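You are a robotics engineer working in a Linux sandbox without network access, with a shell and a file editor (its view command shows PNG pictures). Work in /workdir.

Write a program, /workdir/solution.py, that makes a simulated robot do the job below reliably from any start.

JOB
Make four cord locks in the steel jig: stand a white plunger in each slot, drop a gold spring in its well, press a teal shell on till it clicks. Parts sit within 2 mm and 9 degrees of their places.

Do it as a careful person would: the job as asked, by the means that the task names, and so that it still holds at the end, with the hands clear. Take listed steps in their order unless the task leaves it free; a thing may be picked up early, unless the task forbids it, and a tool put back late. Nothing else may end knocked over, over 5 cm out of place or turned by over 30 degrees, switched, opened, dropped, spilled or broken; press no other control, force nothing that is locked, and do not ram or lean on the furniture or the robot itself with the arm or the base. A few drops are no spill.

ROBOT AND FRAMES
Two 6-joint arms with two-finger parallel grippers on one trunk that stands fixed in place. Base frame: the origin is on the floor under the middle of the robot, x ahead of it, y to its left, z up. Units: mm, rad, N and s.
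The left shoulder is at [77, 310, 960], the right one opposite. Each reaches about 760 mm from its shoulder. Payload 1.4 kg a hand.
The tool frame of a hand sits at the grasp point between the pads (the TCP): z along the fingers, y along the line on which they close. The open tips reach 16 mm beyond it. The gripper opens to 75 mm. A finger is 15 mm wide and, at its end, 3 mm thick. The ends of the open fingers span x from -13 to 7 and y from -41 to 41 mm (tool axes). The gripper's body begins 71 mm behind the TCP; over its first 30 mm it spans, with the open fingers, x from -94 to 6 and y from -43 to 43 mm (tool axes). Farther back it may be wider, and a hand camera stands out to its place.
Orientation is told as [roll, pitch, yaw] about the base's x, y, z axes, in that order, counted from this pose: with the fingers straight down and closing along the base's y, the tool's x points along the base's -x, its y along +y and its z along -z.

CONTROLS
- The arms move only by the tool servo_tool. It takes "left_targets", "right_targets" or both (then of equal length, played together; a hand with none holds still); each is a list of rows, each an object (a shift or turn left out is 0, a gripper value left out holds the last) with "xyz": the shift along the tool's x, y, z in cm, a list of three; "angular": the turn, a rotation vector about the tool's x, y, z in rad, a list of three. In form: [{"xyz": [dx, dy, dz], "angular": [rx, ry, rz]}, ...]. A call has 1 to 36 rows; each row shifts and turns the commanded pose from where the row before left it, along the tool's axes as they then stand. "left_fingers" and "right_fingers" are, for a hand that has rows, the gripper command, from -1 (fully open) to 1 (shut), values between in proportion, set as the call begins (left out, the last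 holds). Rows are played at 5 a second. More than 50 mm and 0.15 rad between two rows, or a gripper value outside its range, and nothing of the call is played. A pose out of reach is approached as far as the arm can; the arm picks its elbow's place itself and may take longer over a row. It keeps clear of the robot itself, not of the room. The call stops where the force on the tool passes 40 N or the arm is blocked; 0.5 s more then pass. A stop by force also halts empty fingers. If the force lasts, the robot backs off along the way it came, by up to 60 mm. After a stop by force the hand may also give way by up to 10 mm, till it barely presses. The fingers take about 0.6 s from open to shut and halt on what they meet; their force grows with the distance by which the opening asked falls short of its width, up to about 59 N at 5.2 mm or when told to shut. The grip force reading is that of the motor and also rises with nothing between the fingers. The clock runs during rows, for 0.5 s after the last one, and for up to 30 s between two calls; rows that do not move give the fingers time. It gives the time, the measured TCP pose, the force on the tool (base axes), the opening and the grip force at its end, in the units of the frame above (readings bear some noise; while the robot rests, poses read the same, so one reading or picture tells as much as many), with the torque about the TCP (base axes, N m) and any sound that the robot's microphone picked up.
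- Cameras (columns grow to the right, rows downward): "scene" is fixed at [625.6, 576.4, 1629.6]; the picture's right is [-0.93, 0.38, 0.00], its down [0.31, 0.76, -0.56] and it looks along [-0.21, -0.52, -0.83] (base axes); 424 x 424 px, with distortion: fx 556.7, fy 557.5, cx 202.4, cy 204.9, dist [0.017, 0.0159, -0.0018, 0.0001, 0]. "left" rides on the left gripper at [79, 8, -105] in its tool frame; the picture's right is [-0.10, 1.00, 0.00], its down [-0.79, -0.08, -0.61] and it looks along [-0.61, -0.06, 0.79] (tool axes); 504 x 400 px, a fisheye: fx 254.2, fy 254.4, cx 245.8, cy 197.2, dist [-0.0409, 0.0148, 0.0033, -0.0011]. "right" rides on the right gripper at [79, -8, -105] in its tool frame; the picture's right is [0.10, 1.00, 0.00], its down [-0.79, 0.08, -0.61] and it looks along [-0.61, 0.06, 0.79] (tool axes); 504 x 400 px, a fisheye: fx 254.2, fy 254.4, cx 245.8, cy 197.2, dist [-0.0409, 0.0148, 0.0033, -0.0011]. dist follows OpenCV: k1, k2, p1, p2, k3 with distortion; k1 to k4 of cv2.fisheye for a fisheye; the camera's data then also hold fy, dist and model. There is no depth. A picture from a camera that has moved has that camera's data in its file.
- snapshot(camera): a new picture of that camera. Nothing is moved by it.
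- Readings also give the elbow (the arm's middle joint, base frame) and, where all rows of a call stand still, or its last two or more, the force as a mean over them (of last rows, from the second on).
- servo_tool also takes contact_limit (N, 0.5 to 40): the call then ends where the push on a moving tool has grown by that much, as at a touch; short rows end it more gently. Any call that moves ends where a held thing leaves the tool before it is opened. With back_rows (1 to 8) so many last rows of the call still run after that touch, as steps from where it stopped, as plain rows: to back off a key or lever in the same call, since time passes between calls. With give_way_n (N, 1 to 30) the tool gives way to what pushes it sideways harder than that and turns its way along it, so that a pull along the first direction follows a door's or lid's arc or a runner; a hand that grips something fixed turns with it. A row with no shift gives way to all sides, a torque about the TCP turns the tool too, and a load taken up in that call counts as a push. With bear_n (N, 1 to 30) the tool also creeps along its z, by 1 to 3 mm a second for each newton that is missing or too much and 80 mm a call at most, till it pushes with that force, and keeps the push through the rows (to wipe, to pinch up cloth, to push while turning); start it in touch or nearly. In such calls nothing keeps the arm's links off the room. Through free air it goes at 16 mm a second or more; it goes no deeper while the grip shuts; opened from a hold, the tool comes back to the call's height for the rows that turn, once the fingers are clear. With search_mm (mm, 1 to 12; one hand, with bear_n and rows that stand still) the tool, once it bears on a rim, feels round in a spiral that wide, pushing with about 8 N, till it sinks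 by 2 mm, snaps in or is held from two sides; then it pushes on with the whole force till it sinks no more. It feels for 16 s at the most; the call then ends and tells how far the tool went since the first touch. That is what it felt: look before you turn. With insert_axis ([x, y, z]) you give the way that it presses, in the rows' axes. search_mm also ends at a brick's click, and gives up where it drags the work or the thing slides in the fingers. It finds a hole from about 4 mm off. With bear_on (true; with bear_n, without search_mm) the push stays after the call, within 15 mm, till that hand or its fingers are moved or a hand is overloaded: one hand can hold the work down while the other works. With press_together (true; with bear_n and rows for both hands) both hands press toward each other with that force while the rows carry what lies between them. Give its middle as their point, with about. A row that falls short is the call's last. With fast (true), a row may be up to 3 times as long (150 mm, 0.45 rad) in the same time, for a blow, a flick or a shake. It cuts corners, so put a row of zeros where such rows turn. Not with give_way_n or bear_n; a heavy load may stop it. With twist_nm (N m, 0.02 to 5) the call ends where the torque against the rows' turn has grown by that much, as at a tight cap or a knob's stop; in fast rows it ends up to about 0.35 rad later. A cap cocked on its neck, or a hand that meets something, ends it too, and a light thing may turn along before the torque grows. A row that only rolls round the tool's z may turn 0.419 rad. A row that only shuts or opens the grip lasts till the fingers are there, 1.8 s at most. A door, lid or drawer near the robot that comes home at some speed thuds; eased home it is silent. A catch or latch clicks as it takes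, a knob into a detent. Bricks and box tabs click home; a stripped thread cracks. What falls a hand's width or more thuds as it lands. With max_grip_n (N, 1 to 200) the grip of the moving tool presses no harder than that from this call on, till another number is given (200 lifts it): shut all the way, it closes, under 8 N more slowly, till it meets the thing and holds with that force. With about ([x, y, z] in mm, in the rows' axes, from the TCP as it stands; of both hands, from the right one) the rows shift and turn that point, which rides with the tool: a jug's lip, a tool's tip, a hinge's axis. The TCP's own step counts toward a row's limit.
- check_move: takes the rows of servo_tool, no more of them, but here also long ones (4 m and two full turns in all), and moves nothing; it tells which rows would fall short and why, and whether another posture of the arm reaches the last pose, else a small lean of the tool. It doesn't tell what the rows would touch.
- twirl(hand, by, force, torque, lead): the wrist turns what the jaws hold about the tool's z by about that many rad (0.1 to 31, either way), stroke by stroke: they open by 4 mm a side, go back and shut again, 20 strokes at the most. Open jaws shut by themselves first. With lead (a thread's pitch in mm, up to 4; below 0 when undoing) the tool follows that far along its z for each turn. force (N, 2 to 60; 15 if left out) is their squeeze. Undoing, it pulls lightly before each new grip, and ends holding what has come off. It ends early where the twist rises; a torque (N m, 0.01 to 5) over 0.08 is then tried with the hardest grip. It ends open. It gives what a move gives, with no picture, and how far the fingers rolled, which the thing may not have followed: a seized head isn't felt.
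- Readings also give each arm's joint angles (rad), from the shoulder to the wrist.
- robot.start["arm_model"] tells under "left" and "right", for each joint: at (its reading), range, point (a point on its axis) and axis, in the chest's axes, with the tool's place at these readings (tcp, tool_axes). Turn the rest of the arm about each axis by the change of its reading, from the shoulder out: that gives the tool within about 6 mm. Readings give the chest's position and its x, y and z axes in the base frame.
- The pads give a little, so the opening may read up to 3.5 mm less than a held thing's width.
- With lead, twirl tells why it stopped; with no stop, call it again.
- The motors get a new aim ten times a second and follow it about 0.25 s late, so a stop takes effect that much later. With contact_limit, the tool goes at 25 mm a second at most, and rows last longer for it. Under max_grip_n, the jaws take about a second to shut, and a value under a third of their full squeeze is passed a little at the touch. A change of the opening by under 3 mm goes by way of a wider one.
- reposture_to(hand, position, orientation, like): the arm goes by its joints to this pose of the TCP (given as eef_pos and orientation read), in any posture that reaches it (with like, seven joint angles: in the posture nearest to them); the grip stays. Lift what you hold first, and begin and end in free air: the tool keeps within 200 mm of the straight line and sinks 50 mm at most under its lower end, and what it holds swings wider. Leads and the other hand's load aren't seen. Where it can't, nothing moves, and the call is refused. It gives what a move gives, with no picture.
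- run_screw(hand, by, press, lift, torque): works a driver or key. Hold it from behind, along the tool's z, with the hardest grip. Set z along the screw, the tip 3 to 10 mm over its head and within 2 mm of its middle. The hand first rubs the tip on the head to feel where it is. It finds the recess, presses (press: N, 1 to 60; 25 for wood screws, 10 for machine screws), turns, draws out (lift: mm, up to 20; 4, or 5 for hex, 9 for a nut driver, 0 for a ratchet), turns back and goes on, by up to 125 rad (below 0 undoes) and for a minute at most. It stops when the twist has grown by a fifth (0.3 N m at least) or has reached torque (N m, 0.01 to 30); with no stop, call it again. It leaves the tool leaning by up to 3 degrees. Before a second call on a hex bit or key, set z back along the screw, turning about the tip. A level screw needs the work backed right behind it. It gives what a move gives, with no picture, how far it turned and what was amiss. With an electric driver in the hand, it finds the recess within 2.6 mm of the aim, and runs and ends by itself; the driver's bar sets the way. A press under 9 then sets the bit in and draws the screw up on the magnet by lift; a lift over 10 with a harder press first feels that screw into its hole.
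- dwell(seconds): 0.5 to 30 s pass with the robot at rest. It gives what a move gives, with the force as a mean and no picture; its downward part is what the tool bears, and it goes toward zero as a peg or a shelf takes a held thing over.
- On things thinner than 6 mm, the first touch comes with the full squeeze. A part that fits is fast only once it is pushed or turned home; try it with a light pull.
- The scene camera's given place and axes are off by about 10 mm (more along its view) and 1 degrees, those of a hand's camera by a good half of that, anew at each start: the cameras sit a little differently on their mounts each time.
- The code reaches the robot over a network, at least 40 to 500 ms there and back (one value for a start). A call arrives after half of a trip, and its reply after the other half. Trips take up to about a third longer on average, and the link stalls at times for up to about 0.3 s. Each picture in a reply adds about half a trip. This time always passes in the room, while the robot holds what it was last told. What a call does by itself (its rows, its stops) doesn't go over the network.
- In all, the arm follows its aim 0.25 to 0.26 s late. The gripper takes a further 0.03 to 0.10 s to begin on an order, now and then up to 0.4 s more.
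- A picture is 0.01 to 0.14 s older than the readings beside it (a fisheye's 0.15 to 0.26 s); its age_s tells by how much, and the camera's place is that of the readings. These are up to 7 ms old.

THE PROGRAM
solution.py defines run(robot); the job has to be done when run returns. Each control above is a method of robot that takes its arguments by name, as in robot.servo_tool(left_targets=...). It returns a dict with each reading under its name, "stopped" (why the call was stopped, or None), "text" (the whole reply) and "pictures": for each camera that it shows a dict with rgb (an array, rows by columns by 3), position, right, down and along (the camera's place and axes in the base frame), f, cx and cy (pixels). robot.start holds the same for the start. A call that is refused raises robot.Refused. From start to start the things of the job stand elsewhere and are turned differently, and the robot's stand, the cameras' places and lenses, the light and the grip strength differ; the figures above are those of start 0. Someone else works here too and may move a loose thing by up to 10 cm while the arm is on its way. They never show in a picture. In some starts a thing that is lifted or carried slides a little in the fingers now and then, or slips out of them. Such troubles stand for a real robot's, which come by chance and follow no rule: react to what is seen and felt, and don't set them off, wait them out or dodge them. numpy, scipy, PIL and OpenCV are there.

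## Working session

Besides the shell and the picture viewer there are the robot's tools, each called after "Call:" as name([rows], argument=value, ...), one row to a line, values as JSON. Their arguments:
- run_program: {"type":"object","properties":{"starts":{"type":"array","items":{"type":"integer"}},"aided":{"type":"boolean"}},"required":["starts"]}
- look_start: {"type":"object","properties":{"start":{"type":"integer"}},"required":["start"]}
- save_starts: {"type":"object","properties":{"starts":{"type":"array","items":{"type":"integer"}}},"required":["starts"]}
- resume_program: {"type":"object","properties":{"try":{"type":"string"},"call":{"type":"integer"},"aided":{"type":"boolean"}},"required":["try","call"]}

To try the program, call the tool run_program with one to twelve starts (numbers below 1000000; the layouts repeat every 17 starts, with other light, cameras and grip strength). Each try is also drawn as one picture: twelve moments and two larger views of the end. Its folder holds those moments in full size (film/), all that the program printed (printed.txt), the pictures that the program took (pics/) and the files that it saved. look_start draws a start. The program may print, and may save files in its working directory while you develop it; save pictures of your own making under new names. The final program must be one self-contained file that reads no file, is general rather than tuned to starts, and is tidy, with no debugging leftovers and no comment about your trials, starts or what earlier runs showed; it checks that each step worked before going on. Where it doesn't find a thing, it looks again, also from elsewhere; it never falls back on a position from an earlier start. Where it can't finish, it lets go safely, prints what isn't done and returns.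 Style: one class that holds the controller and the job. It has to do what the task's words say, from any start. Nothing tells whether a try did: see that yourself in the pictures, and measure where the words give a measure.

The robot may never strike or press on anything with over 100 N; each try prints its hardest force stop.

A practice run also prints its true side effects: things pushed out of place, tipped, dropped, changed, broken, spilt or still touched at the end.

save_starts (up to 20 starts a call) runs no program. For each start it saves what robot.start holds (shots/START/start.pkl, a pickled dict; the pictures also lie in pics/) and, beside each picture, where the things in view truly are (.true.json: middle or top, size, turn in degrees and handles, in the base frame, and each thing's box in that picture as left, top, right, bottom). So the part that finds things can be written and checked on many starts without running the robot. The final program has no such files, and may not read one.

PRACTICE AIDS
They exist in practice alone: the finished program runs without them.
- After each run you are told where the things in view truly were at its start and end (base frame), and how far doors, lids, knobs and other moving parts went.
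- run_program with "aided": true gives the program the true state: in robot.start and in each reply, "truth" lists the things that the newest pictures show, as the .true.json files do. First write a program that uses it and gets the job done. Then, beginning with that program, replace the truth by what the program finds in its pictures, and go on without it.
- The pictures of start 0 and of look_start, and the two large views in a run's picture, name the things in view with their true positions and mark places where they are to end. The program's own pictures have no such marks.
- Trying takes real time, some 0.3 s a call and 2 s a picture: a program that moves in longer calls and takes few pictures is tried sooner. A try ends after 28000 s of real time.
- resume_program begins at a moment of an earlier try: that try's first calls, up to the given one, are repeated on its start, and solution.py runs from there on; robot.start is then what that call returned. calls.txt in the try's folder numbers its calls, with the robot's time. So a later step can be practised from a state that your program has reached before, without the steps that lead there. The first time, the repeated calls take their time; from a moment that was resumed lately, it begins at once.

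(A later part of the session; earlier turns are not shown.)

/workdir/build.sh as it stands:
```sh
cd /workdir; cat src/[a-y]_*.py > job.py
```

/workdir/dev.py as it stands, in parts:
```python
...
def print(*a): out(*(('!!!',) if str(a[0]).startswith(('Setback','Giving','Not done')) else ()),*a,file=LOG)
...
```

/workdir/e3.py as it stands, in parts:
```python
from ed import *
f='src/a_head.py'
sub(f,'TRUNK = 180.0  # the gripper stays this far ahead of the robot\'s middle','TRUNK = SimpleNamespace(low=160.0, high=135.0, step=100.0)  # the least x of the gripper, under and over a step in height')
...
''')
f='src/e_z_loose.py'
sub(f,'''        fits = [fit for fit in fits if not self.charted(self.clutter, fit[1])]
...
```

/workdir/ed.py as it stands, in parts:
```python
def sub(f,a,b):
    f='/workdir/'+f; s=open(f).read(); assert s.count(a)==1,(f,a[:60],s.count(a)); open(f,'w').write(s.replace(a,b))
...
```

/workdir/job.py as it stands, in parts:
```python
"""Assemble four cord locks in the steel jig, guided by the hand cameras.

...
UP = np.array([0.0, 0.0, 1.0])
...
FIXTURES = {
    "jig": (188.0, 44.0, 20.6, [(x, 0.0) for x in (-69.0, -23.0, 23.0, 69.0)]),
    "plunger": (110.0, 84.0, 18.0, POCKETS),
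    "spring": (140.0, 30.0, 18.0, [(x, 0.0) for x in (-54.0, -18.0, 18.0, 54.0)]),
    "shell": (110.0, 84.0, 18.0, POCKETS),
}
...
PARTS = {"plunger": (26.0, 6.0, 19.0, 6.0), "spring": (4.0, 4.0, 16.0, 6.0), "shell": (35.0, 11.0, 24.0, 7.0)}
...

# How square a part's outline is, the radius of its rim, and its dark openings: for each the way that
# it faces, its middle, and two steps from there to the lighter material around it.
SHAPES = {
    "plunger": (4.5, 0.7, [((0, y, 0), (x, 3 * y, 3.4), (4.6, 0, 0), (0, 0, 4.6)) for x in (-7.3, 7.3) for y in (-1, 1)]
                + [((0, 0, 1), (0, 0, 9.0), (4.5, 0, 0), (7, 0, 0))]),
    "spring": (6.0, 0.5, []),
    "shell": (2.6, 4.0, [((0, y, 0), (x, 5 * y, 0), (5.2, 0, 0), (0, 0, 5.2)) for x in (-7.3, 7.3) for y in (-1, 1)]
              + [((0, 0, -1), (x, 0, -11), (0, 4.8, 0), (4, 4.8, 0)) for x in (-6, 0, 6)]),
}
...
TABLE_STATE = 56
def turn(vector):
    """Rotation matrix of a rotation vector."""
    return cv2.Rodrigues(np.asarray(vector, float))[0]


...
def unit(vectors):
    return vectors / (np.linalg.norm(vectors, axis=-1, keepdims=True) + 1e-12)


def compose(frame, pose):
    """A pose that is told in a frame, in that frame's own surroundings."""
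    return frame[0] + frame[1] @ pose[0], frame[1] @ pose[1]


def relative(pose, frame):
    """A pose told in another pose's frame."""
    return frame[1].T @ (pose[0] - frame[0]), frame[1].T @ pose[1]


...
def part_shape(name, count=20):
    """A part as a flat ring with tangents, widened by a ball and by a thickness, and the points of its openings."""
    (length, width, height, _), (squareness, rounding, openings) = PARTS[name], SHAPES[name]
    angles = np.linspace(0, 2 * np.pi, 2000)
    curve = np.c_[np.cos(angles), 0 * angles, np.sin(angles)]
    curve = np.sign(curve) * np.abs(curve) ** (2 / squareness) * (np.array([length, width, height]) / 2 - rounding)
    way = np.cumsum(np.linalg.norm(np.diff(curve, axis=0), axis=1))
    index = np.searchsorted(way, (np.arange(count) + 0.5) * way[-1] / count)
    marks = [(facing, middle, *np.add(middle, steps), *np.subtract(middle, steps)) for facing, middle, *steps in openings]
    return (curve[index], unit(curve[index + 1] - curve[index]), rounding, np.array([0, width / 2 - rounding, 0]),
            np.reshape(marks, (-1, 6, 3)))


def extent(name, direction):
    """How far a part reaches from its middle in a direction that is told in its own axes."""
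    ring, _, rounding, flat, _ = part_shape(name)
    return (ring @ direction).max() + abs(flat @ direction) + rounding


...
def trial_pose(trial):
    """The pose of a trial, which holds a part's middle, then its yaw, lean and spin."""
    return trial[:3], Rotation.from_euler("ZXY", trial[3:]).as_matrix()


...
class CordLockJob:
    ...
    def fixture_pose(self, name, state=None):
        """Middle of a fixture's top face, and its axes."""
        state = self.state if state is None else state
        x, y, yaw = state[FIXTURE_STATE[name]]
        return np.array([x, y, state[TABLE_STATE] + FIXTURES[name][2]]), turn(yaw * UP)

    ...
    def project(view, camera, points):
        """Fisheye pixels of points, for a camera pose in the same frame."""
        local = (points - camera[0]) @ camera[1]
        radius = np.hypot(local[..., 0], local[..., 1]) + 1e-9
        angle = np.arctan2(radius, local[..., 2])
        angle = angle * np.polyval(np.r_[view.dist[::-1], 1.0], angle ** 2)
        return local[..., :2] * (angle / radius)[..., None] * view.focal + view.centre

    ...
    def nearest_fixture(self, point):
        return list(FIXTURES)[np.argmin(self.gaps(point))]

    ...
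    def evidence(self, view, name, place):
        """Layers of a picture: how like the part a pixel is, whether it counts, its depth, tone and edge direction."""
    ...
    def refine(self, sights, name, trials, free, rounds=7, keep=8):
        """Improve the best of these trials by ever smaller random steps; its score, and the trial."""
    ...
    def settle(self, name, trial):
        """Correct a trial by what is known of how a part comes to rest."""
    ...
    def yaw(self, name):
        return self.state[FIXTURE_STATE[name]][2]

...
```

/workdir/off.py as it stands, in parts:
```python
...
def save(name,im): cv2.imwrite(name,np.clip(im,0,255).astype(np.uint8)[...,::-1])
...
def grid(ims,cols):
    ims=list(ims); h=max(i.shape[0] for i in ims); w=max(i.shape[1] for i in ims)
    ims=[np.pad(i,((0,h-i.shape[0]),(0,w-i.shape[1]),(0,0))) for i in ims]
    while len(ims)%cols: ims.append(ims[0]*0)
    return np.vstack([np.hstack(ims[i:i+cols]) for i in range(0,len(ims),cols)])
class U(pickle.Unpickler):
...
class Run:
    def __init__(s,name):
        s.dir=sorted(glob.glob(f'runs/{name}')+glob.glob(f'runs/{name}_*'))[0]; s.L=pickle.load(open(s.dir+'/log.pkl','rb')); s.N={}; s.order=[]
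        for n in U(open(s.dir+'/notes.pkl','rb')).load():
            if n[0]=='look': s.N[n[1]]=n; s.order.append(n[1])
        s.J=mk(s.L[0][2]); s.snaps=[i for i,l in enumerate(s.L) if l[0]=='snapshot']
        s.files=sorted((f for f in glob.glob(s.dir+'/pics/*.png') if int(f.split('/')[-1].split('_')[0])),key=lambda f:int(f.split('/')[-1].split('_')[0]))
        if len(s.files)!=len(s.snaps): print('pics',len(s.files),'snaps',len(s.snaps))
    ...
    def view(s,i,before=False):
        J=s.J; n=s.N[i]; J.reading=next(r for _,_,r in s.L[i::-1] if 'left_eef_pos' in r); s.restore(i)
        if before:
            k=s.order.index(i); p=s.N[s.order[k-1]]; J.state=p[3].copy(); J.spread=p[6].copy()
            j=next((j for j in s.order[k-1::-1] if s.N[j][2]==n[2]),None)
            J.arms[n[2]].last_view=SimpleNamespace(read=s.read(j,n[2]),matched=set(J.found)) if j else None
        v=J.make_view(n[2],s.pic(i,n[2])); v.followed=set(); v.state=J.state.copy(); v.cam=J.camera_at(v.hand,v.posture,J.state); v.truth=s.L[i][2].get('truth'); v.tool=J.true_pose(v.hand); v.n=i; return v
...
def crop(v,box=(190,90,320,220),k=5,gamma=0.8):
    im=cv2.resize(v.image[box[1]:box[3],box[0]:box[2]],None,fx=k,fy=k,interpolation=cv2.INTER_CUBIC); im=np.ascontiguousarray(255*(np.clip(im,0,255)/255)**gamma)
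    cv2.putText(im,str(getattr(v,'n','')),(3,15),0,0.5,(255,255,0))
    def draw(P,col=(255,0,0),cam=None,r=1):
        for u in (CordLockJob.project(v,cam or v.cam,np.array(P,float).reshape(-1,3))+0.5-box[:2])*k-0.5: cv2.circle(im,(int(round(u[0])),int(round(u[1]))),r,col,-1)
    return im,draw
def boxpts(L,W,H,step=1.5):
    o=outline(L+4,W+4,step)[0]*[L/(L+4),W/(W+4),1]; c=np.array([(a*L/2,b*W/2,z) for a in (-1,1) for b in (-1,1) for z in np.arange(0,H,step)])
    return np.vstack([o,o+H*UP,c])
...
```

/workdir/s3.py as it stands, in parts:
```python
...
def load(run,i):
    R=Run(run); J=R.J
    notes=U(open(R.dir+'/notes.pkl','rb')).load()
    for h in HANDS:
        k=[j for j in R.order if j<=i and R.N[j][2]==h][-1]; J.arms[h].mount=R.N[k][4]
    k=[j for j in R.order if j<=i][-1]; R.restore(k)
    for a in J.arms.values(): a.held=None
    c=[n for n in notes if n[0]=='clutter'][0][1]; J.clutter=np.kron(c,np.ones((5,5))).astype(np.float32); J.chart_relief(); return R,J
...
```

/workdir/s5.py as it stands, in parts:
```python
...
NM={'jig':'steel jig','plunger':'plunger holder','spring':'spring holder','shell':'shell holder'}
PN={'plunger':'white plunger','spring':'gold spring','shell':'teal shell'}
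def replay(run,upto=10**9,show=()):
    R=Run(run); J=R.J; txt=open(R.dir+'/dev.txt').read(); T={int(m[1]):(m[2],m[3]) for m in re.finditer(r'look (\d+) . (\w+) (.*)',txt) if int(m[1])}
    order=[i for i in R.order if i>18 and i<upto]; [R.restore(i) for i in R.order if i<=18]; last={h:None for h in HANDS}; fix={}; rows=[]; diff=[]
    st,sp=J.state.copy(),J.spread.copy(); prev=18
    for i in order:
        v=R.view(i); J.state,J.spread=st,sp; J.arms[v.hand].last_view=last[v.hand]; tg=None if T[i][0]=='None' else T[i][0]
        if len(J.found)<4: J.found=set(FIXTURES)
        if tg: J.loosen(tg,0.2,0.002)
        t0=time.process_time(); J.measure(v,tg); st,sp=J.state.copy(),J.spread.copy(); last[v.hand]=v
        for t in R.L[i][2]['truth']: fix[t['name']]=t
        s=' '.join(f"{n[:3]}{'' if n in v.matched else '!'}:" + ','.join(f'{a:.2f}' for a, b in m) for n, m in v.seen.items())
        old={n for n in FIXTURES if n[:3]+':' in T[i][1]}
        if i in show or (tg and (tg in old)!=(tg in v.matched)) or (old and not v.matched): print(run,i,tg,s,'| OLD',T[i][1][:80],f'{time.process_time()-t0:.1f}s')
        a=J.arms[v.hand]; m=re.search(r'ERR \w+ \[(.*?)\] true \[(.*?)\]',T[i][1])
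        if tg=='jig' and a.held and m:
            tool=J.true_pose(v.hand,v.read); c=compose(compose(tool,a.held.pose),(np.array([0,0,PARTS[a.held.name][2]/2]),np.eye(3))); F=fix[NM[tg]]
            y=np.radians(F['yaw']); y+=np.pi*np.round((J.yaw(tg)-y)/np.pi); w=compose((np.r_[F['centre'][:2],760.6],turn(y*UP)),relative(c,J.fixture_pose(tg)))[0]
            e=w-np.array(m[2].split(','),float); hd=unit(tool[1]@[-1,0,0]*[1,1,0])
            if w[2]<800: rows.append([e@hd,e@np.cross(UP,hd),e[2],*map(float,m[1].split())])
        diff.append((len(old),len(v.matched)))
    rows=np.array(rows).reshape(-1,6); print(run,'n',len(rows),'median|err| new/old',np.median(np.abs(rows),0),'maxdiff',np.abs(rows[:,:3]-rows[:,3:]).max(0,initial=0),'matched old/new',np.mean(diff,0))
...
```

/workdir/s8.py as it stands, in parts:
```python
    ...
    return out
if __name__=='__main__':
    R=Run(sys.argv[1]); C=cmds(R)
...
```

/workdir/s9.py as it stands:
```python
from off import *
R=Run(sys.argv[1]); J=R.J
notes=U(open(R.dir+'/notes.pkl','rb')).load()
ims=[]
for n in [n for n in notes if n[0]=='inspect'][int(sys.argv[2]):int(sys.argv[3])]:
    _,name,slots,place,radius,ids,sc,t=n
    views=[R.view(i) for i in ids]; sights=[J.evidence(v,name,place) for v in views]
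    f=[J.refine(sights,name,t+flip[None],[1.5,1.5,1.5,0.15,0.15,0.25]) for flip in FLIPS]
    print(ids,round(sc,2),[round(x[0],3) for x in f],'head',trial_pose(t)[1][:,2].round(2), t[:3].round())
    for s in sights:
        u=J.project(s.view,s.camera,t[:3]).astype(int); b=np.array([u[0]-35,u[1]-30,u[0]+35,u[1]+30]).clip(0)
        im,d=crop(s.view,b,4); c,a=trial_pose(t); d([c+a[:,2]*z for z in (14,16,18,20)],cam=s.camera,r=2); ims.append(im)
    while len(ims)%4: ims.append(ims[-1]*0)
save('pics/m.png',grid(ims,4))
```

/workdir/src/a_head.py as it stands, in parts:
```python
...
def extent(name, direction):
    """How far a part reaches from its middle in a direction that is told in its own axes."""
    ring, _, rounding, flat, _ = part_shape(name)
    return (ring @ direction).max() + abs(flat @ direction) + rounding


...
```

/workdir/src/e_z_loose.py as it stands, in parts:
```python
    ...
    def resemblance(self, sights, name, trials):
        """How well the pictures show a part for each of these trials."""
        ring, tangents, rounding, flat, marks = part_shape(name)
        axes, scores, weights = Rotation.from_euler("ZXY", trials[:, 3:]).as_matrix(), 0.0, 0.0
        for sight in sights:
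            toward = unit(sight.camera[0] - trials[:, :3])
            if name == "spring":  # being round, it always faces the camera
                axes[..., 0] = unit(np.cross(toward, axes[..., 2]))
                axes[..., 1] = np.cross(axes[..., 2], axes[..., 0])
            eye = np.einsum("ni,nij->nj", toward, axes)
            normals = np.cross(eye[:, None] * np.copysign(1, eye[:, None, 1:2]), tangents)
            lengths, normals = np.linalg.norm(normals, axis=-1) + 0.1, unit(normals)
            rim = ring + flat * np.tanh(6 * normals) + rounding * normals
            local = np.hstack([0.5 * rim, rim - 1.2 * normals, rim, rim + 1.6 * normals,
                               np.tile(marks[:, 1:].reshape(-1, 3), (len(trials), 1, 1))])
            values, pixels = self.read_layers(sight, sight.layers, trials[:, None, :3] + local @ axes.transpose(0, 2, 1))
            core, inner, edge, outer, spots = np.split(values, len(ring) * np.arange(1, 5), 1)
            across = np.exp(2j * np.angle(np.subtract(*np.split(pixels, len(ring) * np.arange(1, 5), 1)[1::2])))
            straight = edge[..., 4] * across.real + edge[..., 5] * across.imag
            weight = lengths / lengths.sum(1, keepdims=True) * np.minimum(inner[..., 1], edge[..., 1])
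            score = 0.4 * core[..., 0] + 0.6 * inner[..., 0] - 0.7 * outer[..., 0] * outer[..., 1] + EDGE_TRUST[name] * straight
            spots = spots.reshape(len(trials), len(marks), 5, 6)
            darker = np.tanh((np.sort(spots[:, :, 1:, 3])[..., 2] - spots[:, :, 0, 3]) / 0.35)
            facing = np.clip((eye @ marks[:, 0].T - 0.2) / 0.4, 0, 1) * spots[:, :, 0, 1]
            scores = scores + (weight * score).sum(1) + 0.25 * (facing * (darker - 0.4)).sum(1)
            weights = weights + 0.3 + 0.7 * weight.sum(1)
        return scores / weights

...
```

```bash
cd /workdir; cat > s11.py <<'EOF'
from off import *
import re
NM={'plunger':'white plunger','spring':'gold spring','shell':'teal shell'}
def cases(run):
    R=Run(run); J=R.J; notes=U(open(R.dir+'/notes.pkl','rb')).load(); ins=[n for n in notes if n[0]=='inspect']
    for l in open(R.dir+'/dev.txt'):
        m=re.match(r'!!! FOLLOW (\d+)',l)
        if m:
            i=int(m[1]); n=[n for n in ins if n[5] and n[5][-1]<i][-1]; yield R,i,n[1],n[7],l
if __name__=='__main__':
  ims=[]
  for run in sys.argv[1:]:
    last=None
    for R,i,name,t,l in cases(run):
        J=R.J; v=R.view(i)
        if t is not last: cur=J.settle(name,t); last=t
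        s=J.evidence(v,name,cur[:3]); sc,cur=J.refine([s],name,cur[None],[3.0,3.0,0,0,0,0]); print(i,l[14:].split('}')[-1][:150].strip())
        u=J.project(v,s.camera,cur[:3]).astype(int); b=np.array([u[0]-35,u[1]-25,u[0]+35,u[1]+25]).clip(0)
        im,d=crop(v,b,4); ring,_,r,flat,_=part_shape(name); c,a=trial_pose(cur); d(c+np.vstack([ring+flat,ring-flat])@a.T,cam=s.camera); ims.append(im)
        v.image=np.repeat(s.layers[...,:1]*255,3,-1); ims.append(crop(v,b,4)[0])
  save('pics/m.png',grid(ims,4))
EOF
python3 s11.py 019_start51 019_start57
```

```text
67 1.98 [1.99 0.35] [447.7   2.1 749.5] ang [80.  0.  0.] tilt 0 TRUE [([445.0, 2.0, 749.0], -101.0, 0)]
69 1.95 [1.11 0.37] [448.9   2.8 749.2] ang [80.  0.  0.] tilt 0 TRUE [([445.0, 2.0, 749.0], -101.0, 0)]
290 1.46 [0.81 2.37] [427.8  13.3 749. ] ang [-175.    0.    0.] tilt 0 TRUE [([426.0, 10.0, 749.0], 3.0, 0)]
292 1.44 [0.12 1.01] [427.   13.1 749.3] ang [-175.    0.    0.] tilt 0 TRUE [([426.0, 10.0, 749.0], 3.0, 0)]
425 1.81 [-0.4   0.83] [454.3  36.6 749.7] ang [136.   0.   0.] tilt 0 TRUE [([454.0, 35.0, 749.0], -47.0, 0)]
427 1.16 [3.18 0.62] [457.5  37.2 749.6] ang [136.   0.   0.] tilt 0 TRUE [([454.0, 35.0, 749.0], -47.0, 0)]
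71 1.96 [-0.52 -0.47] [395.4 160.5 749.2] ang [-130.    0.    0.] tilt 0 TRUE [([396.0, 159.0, 749.0], -129.0, 0)]
73 1.84 [-0.53  0.31] [394.9 160.9 749.4] ang [-130.    0.    0.] tilt 0 TRUE [([396.0, 159.0, 749.0], -129.0, 0)]
282 1.91 [-1.21  0.  ] [493.3  71.2 749.6] ang [-29.   0.   0.] tilt 0 TRUE [([494.0, 71.0, 749.0], -28.0, 0)]
284 1.96 [ 1.14 -0.47] [494.3  70.7 749.5] ang [-29.   0.   0.] tilt 0 TRUE [([494.0, 71.0, 749.0], -28.0, 0)]
400 1.00 [ 0.22 -0.1 ] [ 417.5 -118.5  748. ] ang [-46.   0.   0.] tilt 0 TRUE [([417.0, -118.0, 748.0], -19.0, 0)]
402 1.04 [-0.36 -0.02] [ 417.1 -118.6  747.7] ang [-46.   0.   0.] tilt 0 TRUE [([417.0, -118.0, 748.0], -19.0, 0)]
```

View /workdir/pics/m.png

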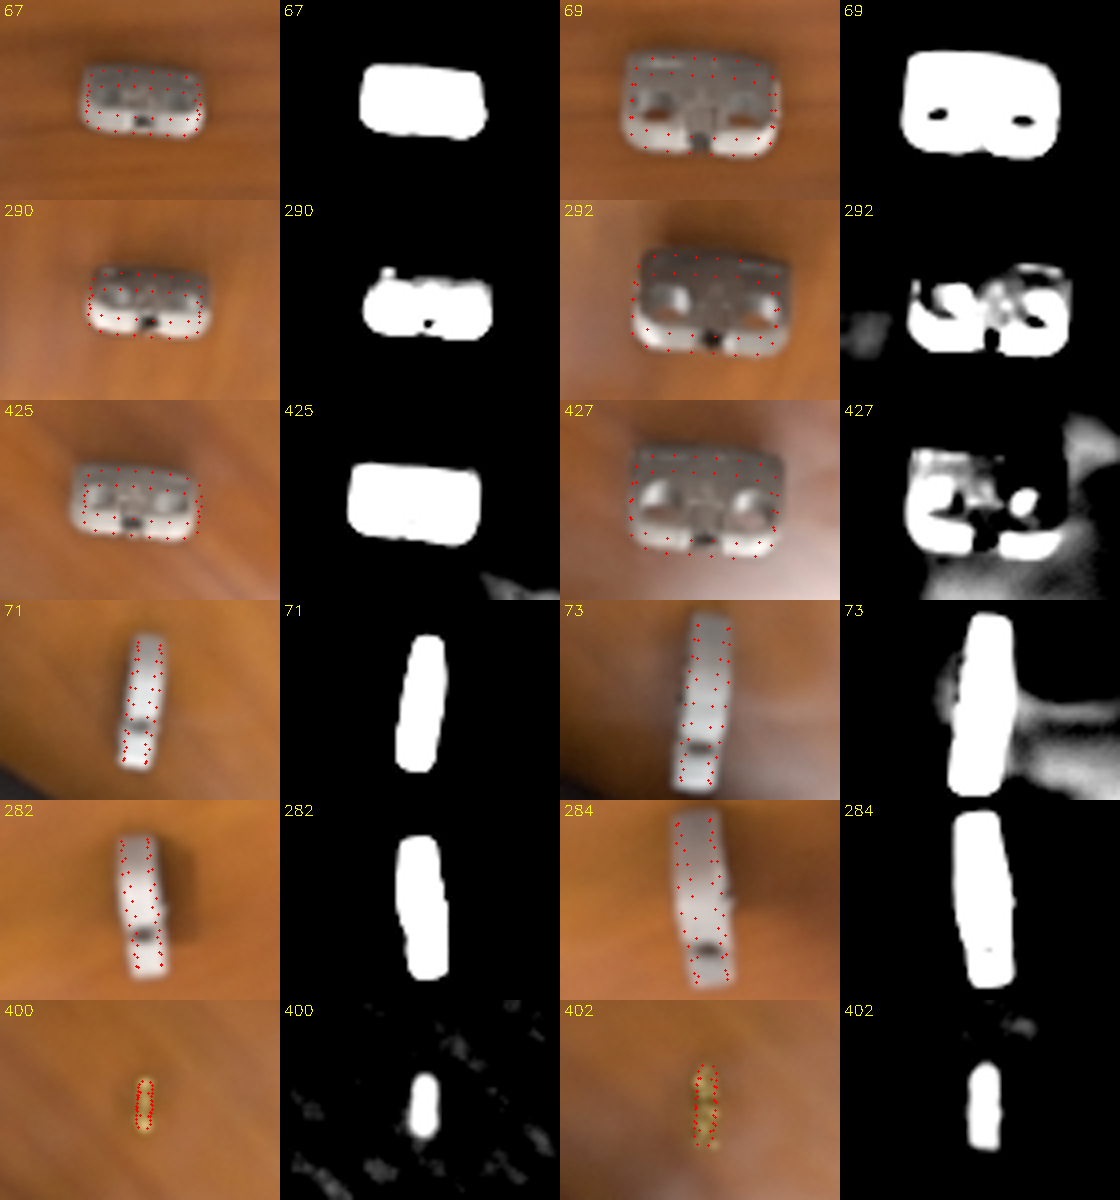

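```bash
cd /workdir; cat > s12.py <<'EOF'
from off import *
from s11 import NM
def to_est(R,i,t):
    J=R.J; fix={}
    for _,_,r in R.L[:i+1]:
        for x in r.get('truth') or []: fix[x['name']]=x
    c=np.array(t['centre']); fx=J.nearest_fixture(c); F=fix['steel jig' if fx=='jig' else fx+' holder']
    y=np.radians(F['yaw']); y+=np.pi*np.round((J.yaw(fx)-y)/np.pi)
    return compose(J.fixture_pose(fx),relative((c,turn(np.radians(t['yaw'])*UP)),(np.r_[F['centre'][:2],740+FIXTURES[fx][2]],turn(y*UP))))
if __name__=='__main__':
  ims=[]
  for run,ids,p in (('019_start51',(50,54,58,62,67,69),(445,2)),('019_start51',(273,277,281,285,290,292),(426,10))):
    R=Run(run); J=R.J
    for i in ids:
        v=R.view(i); t=min((t for t in v.truth if t['name']==NM['plunger']),key=lambda t:np.linalg.norm(np.subtract(t['centre'][:2],p)))
        if i==ids[0]: print(t)
        c,a=to_est(R,i,t); c[2]=J.state[TABLE_STATE]+9.5; s=J.evidence(v,'plunger',c)
        u=J.project(v,s.camera,c).astype(int); b=np.array([u[0]-30,u[1]-25,u[0]+30,u[1]+25]).clip(0)
        im,d=crop(v,b,5); d(c+(boxpts(26,6,19,2)-9.5*UP)@a.T,cam=s.camera); ims.append(im)
  save('pics/m.png',grid(ims,4))
EOF
python3 s12.py
```

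```text
{'name': 'white plunger', 'centre': [445.0, 2.0, 749.0], 'size': [26.0, 6.0, 19.0], 'yaw': -101.0, 'tilt': 0, 'foot_top_z': [740.0, 759.0]}
{'name': 'white plunger', 'centre': [426.0, 10.0, 749.0], 'size': [26.0, 6.0, 19.0], 'yaw': 3.0, 'tilt': 0, 'foot_top_z': [740.0, 759.0]}
```

View /workdir/pics/m.png

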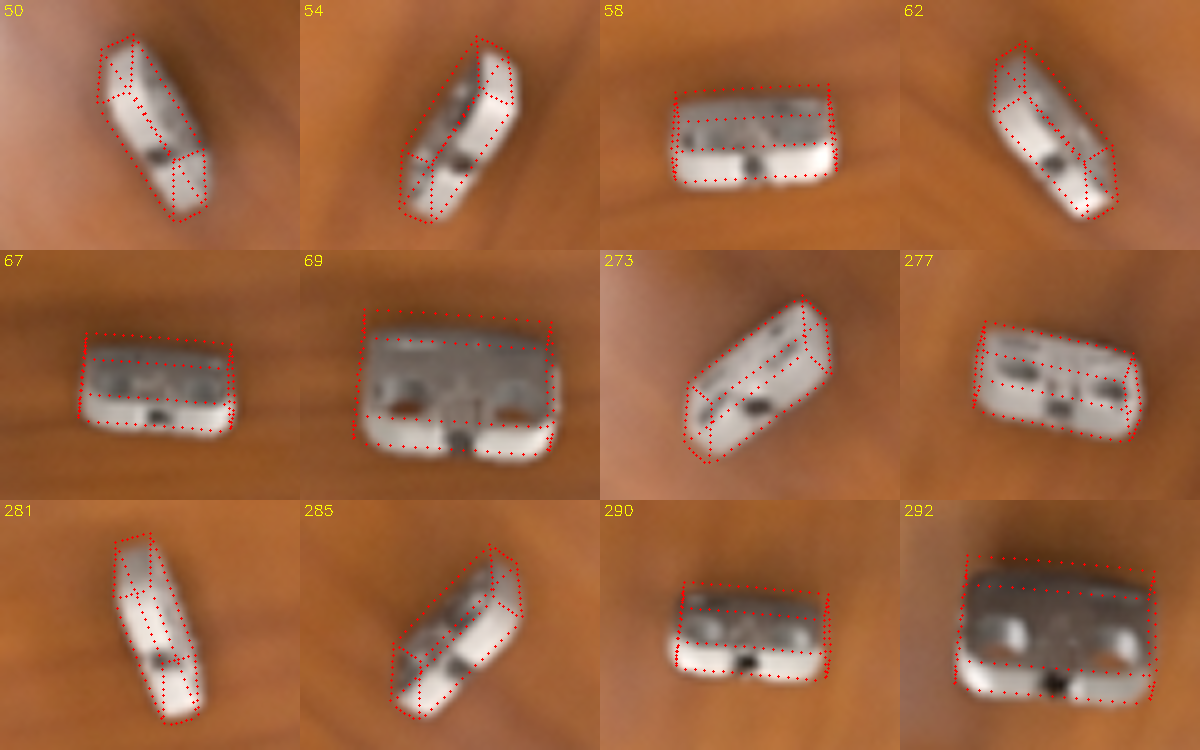

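```bash
cd /workdir; cp -r src src_bak3; cat ed.py; python3 - <<'EOF'
from ed import *
sub('a_head','''# How square a part's outline is, the radius of its rim, and its dark openings: for each the way that
# it faces, its middle, and two steps from there to the lighter material around it.
SHAPES = {
    "plunger": (4.5, 0.7, [((0, y, 0), (x, 3 * y, 3.4), (4.6, 0, 0), (0, 0, 4.6)) for x in (-7.3, 7.3) for y in (-1, 1)]
                + [((0, 0, 1), (0, 0, 9.0), (4.5, 0, 0), (7, 0, 0))]),
    "spring": (6.0, 0.5, []),
    "shell": (2.6, 4.0, [((0, y, 0), (x, 5 * y, 0), (5.2, 0, 0), (0, 0, 5.2)) for x in (-7.3, 7.3) for y in (-1, 1)]
''','''# How square a part's outline is, the radius of its rim, how much its foot tapers, and its dark openings:
# for each the way that it faces, its middle, and two steps from there to the lighter material around it.
SHAPES = {
    "plunger": (4.5, 0.7, 2.3, [((0, y, 0), (x, 3 * y, 3.4), (4.6, 0, 0), (0, 0, 4.6)) for x in (-7.3, 7.3) for y in (-1, 1)]
                + [((0, 0, 1), (0, 0, 9.0), (4.5, 0, 0), (7, 0, 0))]),
    "spring": (6.0, 0.5, 0.0, []),
    "shell": (2.6, 4.0, 0.0, [((0, y, 0), (x, 5 * y, 0), (5.2, 0, 0), (0, 0, 5.2)) for x in (-7.3, 7.3) for y in (-1, 1)]
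              + [((0, y, 0), (0, 5 * y, z), (2.5, 0, 0), (3.5, 0, 0)) for z in (-5.5, -7.5) for y in (-1, 1)]
''')
sub('a_head','(squareness, rounding, openings) = PARTS','(squareness, rounding, taper, openings) = PARTS')
sub('a_head','''    return (curve[index], unit(curve[index + 1] - curve[index]), rounding, np.array([0, width / 2 - rounding, 0]),
            np.reshape(marks, (-1, 6, 3)))''','''    flat = np.outer(width / 2 - rounding - np.interp(curve[index, 2] + height / 2, [1, 5], [taper, 0]), [0, 1, 0])
    return curve[index], unit(curve[index + 1] - curve[index]), rounding, flat, np.reshape(marks, (-1, 6, 3))''')
sub('a_head','return (ring @ direction).max() + abs(flat @ direction) + rounding','return (ring @ direction + np.abs(flat @ direction)).max() + rounding')
EOF
sh build.sh; cat > s13.py <<'EOF'
from off import *
from s11 import NM, cases
from s12 import to_est
for run in sys.argv[1:]:
    last=None
    for R,i,name,t,l in cases(run):
        J=R.J; v=R.view(i)
        if t is not last: cur=J.settle(name,t); last=t
        s=J.evidence(v,name,cur[:3]); sc,cur=J.refine([s],name,cur[None],[3.0,3.0,0,0,0,0])
        T=[to_est(R,i,x)[0] for x in v.truth if x['name']==NM[name]]
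        if T:
            c=min(T,key=lambda c:np.linalg.norm(c-cur[:3])); hd=unit(v.tool[1]@[-1,0,0]*[1,1,0]); e=cur[:3]-c
            print(run,i,name,round(sc,2),np.array([e@hd,e@np.cross(UP,hd)]).round(1),'lying' if abs(trial_pose(cur)[1][2,2])<.5 else '')
EOF
python3 s13.py 019_start51 019_start57 019_start65; python3 s9.py 019_start53 0 10;  python3 s9.py 019_start53 0 5
```

```text
def sub(f,a,b):
    f='/workdir/'+f; s=open(f).read(); assert s.count(a)==1,(f,a[:60],s.count(a)); open(f,'w').write(s.replace(a,b))
def between(f,a,b,new):
    f='/workdir/'+f; s=open(f).read(); i=s.index(a); j=s.index(b,i+1) if b else len(s); open(f,'w').write(s[:i]+new+s[j:])
019_start51 67 plunger 1.98 [2.7 0.6] 
019_start51 69 plunger 1.95 [3.7 1.5] 
019_start51 290 plunger 1.46 [ 2.9 -2. ] 
019_start51 292 plunger 1.44 [ 2.5 -1.3] 
019_start51 425 plunger 1.81 [2.2 2. ] 
019_start51 427 plunger 1.17 [5.1 0.2] 
019_start57 71 plunger 1.96 [0.6 1.4] 
019_start57 73 plunger 1.84 [0.5 2.1] 
019_start57 282 plunger 1.91 [-1.6 -1.5] 
019_start57 284 plunger 1.96 [-0.4 -1.2] 
019_start57 400 spring 1.0 [-0.7 -0.2] 
019_start57 402 spring 1.04 [-1.1  0.1] 
019_start65 71 plunger 1.86 [-0.9 -0.4] 
019_start65 73 plunger 1.95 [-1.7 -0.5] 
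019_start65 494 shell 1.24 [-0.1  0.3] 
019_start65 496 shell 1.27 [1.2 0.2] 
019_start65 592 shell 1.24 [1.1 0.1] 
019_start65 594 shell 1.15 [0.8 0.8] 
[474, 478, 482, 486] 1.66 [np.float64(1.661), np.float64(1.521)] head [ 0.94  0.34 -0.1 ] [ 432. -193.  763.]
[520, 524, 528, 532] 1.53 [np.float64(1.531), np.float64(1.469)] head [ 0.12 -0.98 -0.17] [279. 161. 746.]
[555, 559, 563, 567] 1.55 [np.float64(1.547), np.float64(1.469)] head [ 0.09 -0.98 -0.19] [279. 161. 746.]
[620, 624, 628, 632] 1.64 [np.float64(1.644), np.float64(1.558)] head [ 0.76 -0.64 -0.1 ] [ 341. -109.  745.]
[666, 670, 674, 678] 1.62 [np.float64(1.624), np.float64(1.578)] head [ 0.86 -0.48 -0.17] [ 369. -131.  745.]
[714, 718, 722, 726] 1.49 [np.float64(1.492), np.float64(1.449)] head [-0.18 -0.98 -0.05] [450. 108. 744.]
[763, 767, 771, 775] 1.62 [np.float64(1.622), np.float64(1.592)] head [ 0.89 -0.43 -0.18] [349. -98. 745.]
[811, 815, 819, 823] 1.6 [np.float64(1.603), np.float64(1.521)] head [ 0.97  0.24 -0.1 ] [349. -98. 745.]
[859, 863, 867, 871] 1.63 [np.float64(1.632), np.float64(1.585)] head [ 0.9  -0.4  -0.19] [ 342. -108.  745.]
[909, 913, 917, 921] 1.58 [np.float64(1.582), np.float64(1.471)] head [ 0.56  0.81 -0.15] [309. 242. 745.]
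[474, 478, 482, 486] 1.66 [np.float64(1.661), np.float64(1.521)] head [ 0.94  0.34 -0.1 ] [ 432. -193.  763.]
[520, 524, 528, 532] 1.53 [np.float64(1.531), np.float64(1.469)] head [ 0.12 -0.98 -0.17] [279. 161. 746.]
[555, 559, 563, 567] 1.55 [np.float64(1.547), np.float64(1.469)] head [ 0.09 -0.98 -0.19] [279. 161. 746.]
[620, 624, 628, 632] 1.64 [np.float64(1.644), np.float64(1.558)] head [ 0.76 -0.64 -0.1 ] [ 341. -109.  745.]
[666, 670, 674, 678] 1.62 [np.float64(1.624), np.float64(1.578)] head [ 0.86 -0.48 -0.17] [ 369. -131.  745.]Traceback (most recent call last):
  File "<stdin>", line 2, in <module>
  File "/workdir/ed.py", line 2, in sub
    f='/workdir/'+f; s=open(f).read(); assert s.count(a)==1,(f,a[:60],s.count(a)); open(f,'w').write(s.replace(a,b))
                       ~~~~^^^
FileNotFoundError: [Errno 2] No such file or directory: '/workdir/a_head'
```

View /workdir/pics/m.png

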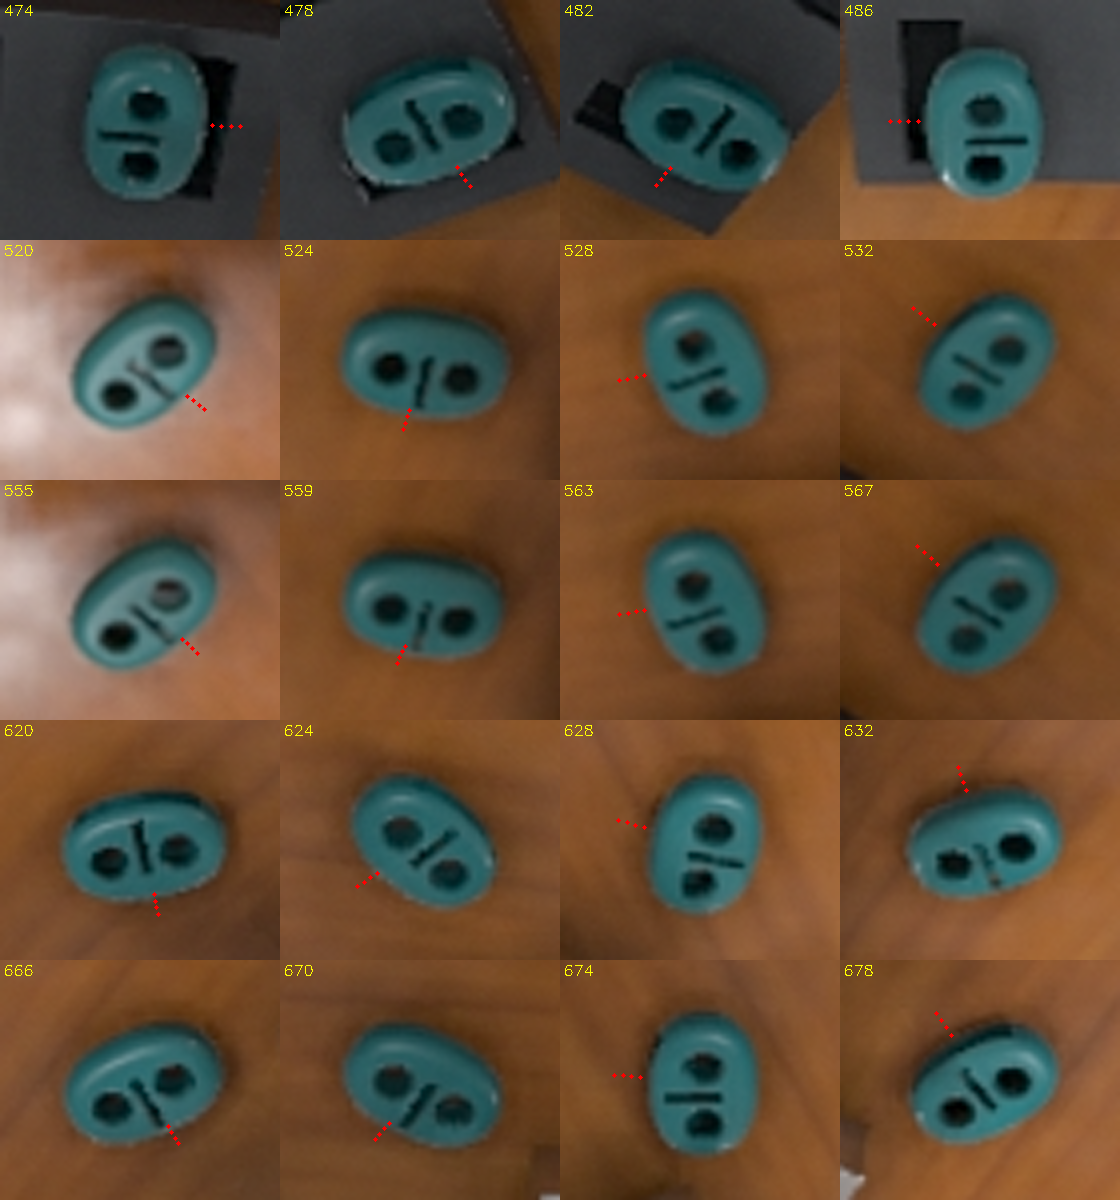

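```bash
cd /workdir; python3 - <<'EOF'
from ed import *
A='src/a_head.py'
sub(A,'''# How square a part's outline is, the radius of its rim, and its dark openings: for each the way that
# it faces, its middle, and two steps from there to the lighter material around it.
SHAPES = {
    "plunger": (4.5, 0.7, [((0, y, 0), (x, 3 * y, 3.4), (4.6, 0, 0), (0, 0, 4.6)) for x in (-7.3, 7.3) for y in (-1, 1)]
                + [((0, 0, 1), (0, 0, 9.0), (4.5, 0, 0), (7, 0, 0))]),
    "spring": (6.0, 0.5, []),
    "shell": (2.6, 4.0, [((0, y, 0), (x, 5 * y, 0), (5.2, 0, 0), (0, 0, 5.2)) for x in (-7.3, 7.3) for y in (-1, 1)]
''','''# How square a part's outline is, the radius of its rim, how much its foot tapers, and its dark openings:
# for each the way that it faces, its middle, and two steps from there to the lighter material around it.
SHAPES = {
    "plunger": (4.5, 0.7, 2.3, [((0, y, 0), (x, 3 * y, 3.4), (4.6, 0, 0), (0, 0, 4.6)) for x in (-7.3, 7.3) for y in (-1, 1)]
                + [((0, 0, 1), (0, 0, 9.0), (4.5, 0, 0), (7, 0, 0))]),
    "spring": (6.0, 0.5, 0.0, []),
    "shell": (2.6, 4.0, 0.0, [((0, y, 0), (x, 5 * y, 0), (5.2, 0, 0), (0, 0, 5.2)) for x in (-7.3, 7.3) for y in (-1, 1)]
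              + [((0, y, 0), (0, 5 * y, z), (2.5, 0, 0), (3.5, 0, 0)) for z in (-5.5, -7.5) for y in (-1, 1)]
''')
sub(A,'(squareness, rounding, openings) = PARTS','(squareness, rounding, taper, openings) = PARTS')
sub(A,'''    return (curve[index], unit(curve[index + 1] - curve[index]), rounding, np.array([0, width / 2 - rounding, 0]),
            np.reshape(marks, (-1, 6, 3)))''','''    flat = np.outer(width / 2 - rounding - np.interp(curve[index, 2] + height / 2, [1, 5], [taper, 0]), [0, 1, 0])
    return curve[index], unit(curve[index + 1] - curve[index]), rounding, flat, np.reshape(marks, (-1, 6, 3))''')
sub(A,'return (ring @ direction).max() + abs(flat @ direction) + rounding','return (ring @ direction + np.abs(flat @ direction)).max() + rounding')
EOF
sh build.sh; python3 s13.py 019_start51 019_start57 019_start65; python3 s9.py 019_start53 0 11
```

```text
019_start51 67 plunger 1.75 [1.5 0.4] 
019_start51 69 plunger 1.86 [2.6 1.7] 
019_start51 290 plunger 1.55 [ 3.1 -2. ] 
019_start51 292 plunger 1.34 [ 2.  -1.4] 
019_start51 425 plunger 1.57 [1.5 2.1] 
019_start51 427 plunger 1.04 [3.3 1.6] 
019_start57 71 plunger 1.55 [-0.8  1. ] 
019_start57 73 plunger 1.5 [0.9 1.6] 
019_start57 282 plunger 1.37 [-2.  -1.1] 
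019_start57 284 plunger 1.47 [-0.1 -1.1] 
019_start57 400 spring 1.0 [-0.7 -0.2] 
019_start57 402 spring 1.04 [-1.1  0.1] 
019_start65 71 plunger 1.22 [-0.9 -0. ] 
019_start65 73 plunger 1.39 [-1.7 -0.5] 
019_start65 494 shell 1.24 [-0.1  0.3] 
019_start65 496 shell 1.27 [1.2 0.2] 
019_start65 592 shell 1.24 [1.1 0.1] 
019_start65 594 shell 1.15 [0.8 0.8] 
[474, 478, 482, 486] 1.66 [np.float64(1.922), np.float64(1.433)] head [ 0.94  0.34 -0.1 ] [ 432. -193.  763.]
[520, 524, 528, 532] 1.53 [np.float64(1.511), np.float64(1.651)] head [ 0.12 -0.98 -0.17] [279. 161. 746.]
[555, 559, 563, 567] 1.55 [np.float64(1.479), np.float64(1.581)] head [ 0.09 -0.98 -0.19] [279. 161. 746.]
[620, 624, 628, 632] 1.64 [np.float64(1.842), np.float64(1.449)] head [ 0.76 -0.64 -0.1 ] [ 341. -109.  745.]
[666, 670, 674, 678] 1.62 [np.float64(1.56), np.float64(1.837)] head [ 0.86 -0.48 -0.17] [ 369. -131.  745.]
[714, 718, 722, 726] 1.49 [np.float64(1.648), np.float64(1.299)] head [-0.18 -0.98 -0.05] [450. 108. 744.]
[763, 767, 771, 775] 1.62 [np.float64(1.545), np.float64(1.836)] head [ 0.89 -0.43 -0.18] [349. -98. 745.]
[811, 815, 819, 823] 1.6 [np.float64(1.865), np.float64(1.337)] head [ 0.97  0.24 -0.1 ] [349. -98. 745.]
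[859, 863, 867, 871] 1.63 [np.float64(1.567), np.float64(1.813)] head [ 0.9  -0.4  -0.19] [ 342. -108.  745.]
[909, 913, 917, 921] 1.58 [np.float64(1.478), np.float64(1.659)] head [ 0.56  0.81 -0.15] [309. 242. 745.]
[956, 960, 964, 968] 1.04 [np.float64(0.986), np.float64(0.631)] head [ 0.3  -0.02 -0.96] [290. 158. 753.]
```

```bash
cd /workdir; python3 - <<'EOF'
from ed import *
A='src/a_head.py'
sub(A,'"plunger": (4.5, 0.7, 2.3, ','"plunger": (4.5, 0.7, 1.3, ')
sub(A,'''    flat = np.outer(width / 2 - rounding - np.interp(curve[index, 2] + height / 2, [1, 5], [taper, 0]), [0, 1, 0])
    return curve[index], unit(curve[index + 1] - curve[index]), rounding, flat, np.reshape(marks, (-1, 6, 3))''','''    return SimpleNamespace(ring=curve[index], tangents=unit(curve[index + 1] - curve[index]), rounding=rounding,
                           flat=np.array([0, width / 2 - rounding, 0]), marks=np.reshape(marks, (-1, 6, 3)),
                           taper=np.interp(curve[index, 2:] + height / 2, [1, 5], [taper, 0]))''')
sub(A,'''    ring, _, rounding, flat, _ = part_shape(name)
    return (ring @ direction + np.abs(flat @ direction)).max() + rounding''','''    shape = part_shape(name)
    return (shape.ring @ direction).max() + abs(shape.flat @ direction) + shape.rounding''')
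L='src/e_z_loose.py'
sub(L,'''        ring, tangents, rounding, flat, marks = part_shape(name)
        axes, scores''','''        shape = part_shape(name)
        ring, marks = shape.ring, shape.marks
        axes, scores''')
sub(L,"eye[:, None, 1:2]), tangents)","eye[:, None, 1:2]), shape.tangents)")
sub(L,'''            rim = ring + flat * np.tanh(6 * normals) + rounding * normals
''','''            flat = shape.flat * (1 - shape.taper * np.minimum(1, 3 * eye[:, None, 1:2] ** 2))
            rim = ring + flat * np.tanh(6 * normals) + shape.rounding * normals
''')
EOF
sed -i 's/ring,_,r,flat,_=part_shape(name)/sh=part_shape(name); ring,flat=sh.ring,sh.flat/' s11.py
sh build.sh; python3 s13.py 019_start51 019_start57 019_start65 017_start17 017_start23 017_start31 | grep plunger; python3 s9.py 019_start51 0 11
```

```text
019_start51 67 plunger 1.61 [1.6 0.4] 
019_start51 69 plunger 1.8 [2.1 1.7] 
019_start51 290 plunger 1.58 [ 3.  -2.2] 
019_start51 292 plunger 1.32 [ 2.7 -1.3] 
019_start51 425 plunger 1.45 [1.6 2.1] 
019_start51 427 plunger 0.99 [5.2 0. ] 
019_start57 71 plunger 1.96 [0.6 1.4] 
019_start57 73 plunger 1.84 [0.3 2. ] 
019_start57 282 plunger 1.91 [-1.5 -1.5] 
019_start57 284 plunger 1.96 [-0.4 -1.2] 
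019_start65 71 plunger 1.86 [-0.9 -0.4] 
019_start65 73 plunger 1.95 [-1.7 -0.5] 
017_start17 72 plunger 1.97 [1.  1.1] 
017_start17 74 plunger 1.97 [0.3 1.2] 
017_start17 108 plunger 1.5 [ 4.2 -0.7] 
017_start17 110 plunger 1.07 [ 3.8 -2.2] 
017_start17 364 plunger 1.82 [-1.5 -0. ] 
017_start17 366 plunger 1.85 [-2.1  1. ] 
017_start17 409 plunger 2.07 [-1.2 -0.1] lying
017_start17 411 plunger 2.06 [-0.8 -0.3] lying
017_start17 461 plunger 1.6 [1.5 1.4] 
017_start17 463 plunger 1.51 [1.  0.7] 
017_start17 554 plunger 1.59 [2.9 1.6] 
017_start17 556 plunger 1.41 [3.8 1.4] 
017_start17 659 plunger 1.64 [0.3 1.4] 
017_start17 661 plunger 1.61 [1.  1.7] 
017_start23 73 plunger 1.91 [0.  0.1] 
017_start23 75 plunger 1.87 [1.5 0.3] 
017_start23 892 plunger 0.69 [-8.1 -0.7] 
017_start23 894 plunger 0.49 [-2.4 -1.1] 
017_start23 907 plunger 1.26 [-3.2 -0.1] 
017_start23 909 plunger 0.86 [3.6 0.1] 
017_start23 931 plunger 0.87 [-3.6  0.4] 
017_start23 933 plunger 0.96 [-8.1 -0.6] 
017_start23 978 plunger 1.02 [-0.3  0. ] 
017_start23 980 plunger 0.85 [ 4.3 -0.1] 
017_start31 68 plunger 1.74 [-0.7  0.5] 
017_start31 70 plunger 1.79 [-1.3  0.3] 
017_start31 588 plunger 1.81 [-1.2  1.4] 
017_start31 590 plunger 1.92 [-0.4  1.5] 
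017_start31 697 plunger 1.99 [ 0.4 -0.2] lying
017_start31 699 plunger 1.66 [ 0.5 -0.1] lying
017_start31 756 plunger 1.84 [-1.4 -0.3] lying
017_start31 758 plunger 1.99 [-1.2 -1. ] lying
017_start31 798 plunger 1.63 [-1.  -0.9] 
017_start31 800 plunger 1.17 [2.2 0. ] 
017_start31 852 plunger 1.88 [-1.2  0.7] 
017_start31 854 plunger 1.43 [0.5 1.1] 
017_start31 907 plunger 1.85 [ 0.5 -0.3] 
017_start31 909 plunger 1.73 [ 0.9 -0. ] 
017_start31 1147 plunger 1.74 [0.2 0.8] 
017_start31 1149 plunger 1.92 [-1.2  0.6] 
017_start31 1200 plunger 1.44 [1.3 0.8] 
017_start31 1202 plunger 1.73 [0.3 0.5] 
017_start31 1249 plunger 1.51 [ 0.4 -0.5] 
017_start31 1251 plunger 1.53 [ 1.9 -0.3] 
017_start31 1308 plunger 1.62 [1.6 1. ] 
017_start31 1310 plunger 1.75 [0.6 1. ] 
017_start31 1360 plunger 1.83 [0.1 0.5] 
017_start31 1362 plunger 1.97 [0.3 0.4] 
017_start31 1419 plunger 1.84 [-1.3 -0.6] 
017_start31 1421 plunger 1.9 [-1.6 -0.4] 
[50, 54, 58, 62] 1.88 [np.float64(1.748), np.float64(1.621)] head [0.04 0.1  0.99] [459.  12. 751.]
[273, 277, 281, 285] 1.95 [np.float64(1.839), np.float64(1.591)] head [ 0.02 -0.04  1.  ] [439.  21. 750.]
[408, 412, 416, 420] 1.91 [np.float64(1.678), np.float64(1.562)] head [-0.05  0.03  1.  ] [468.  50. 750.]
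```

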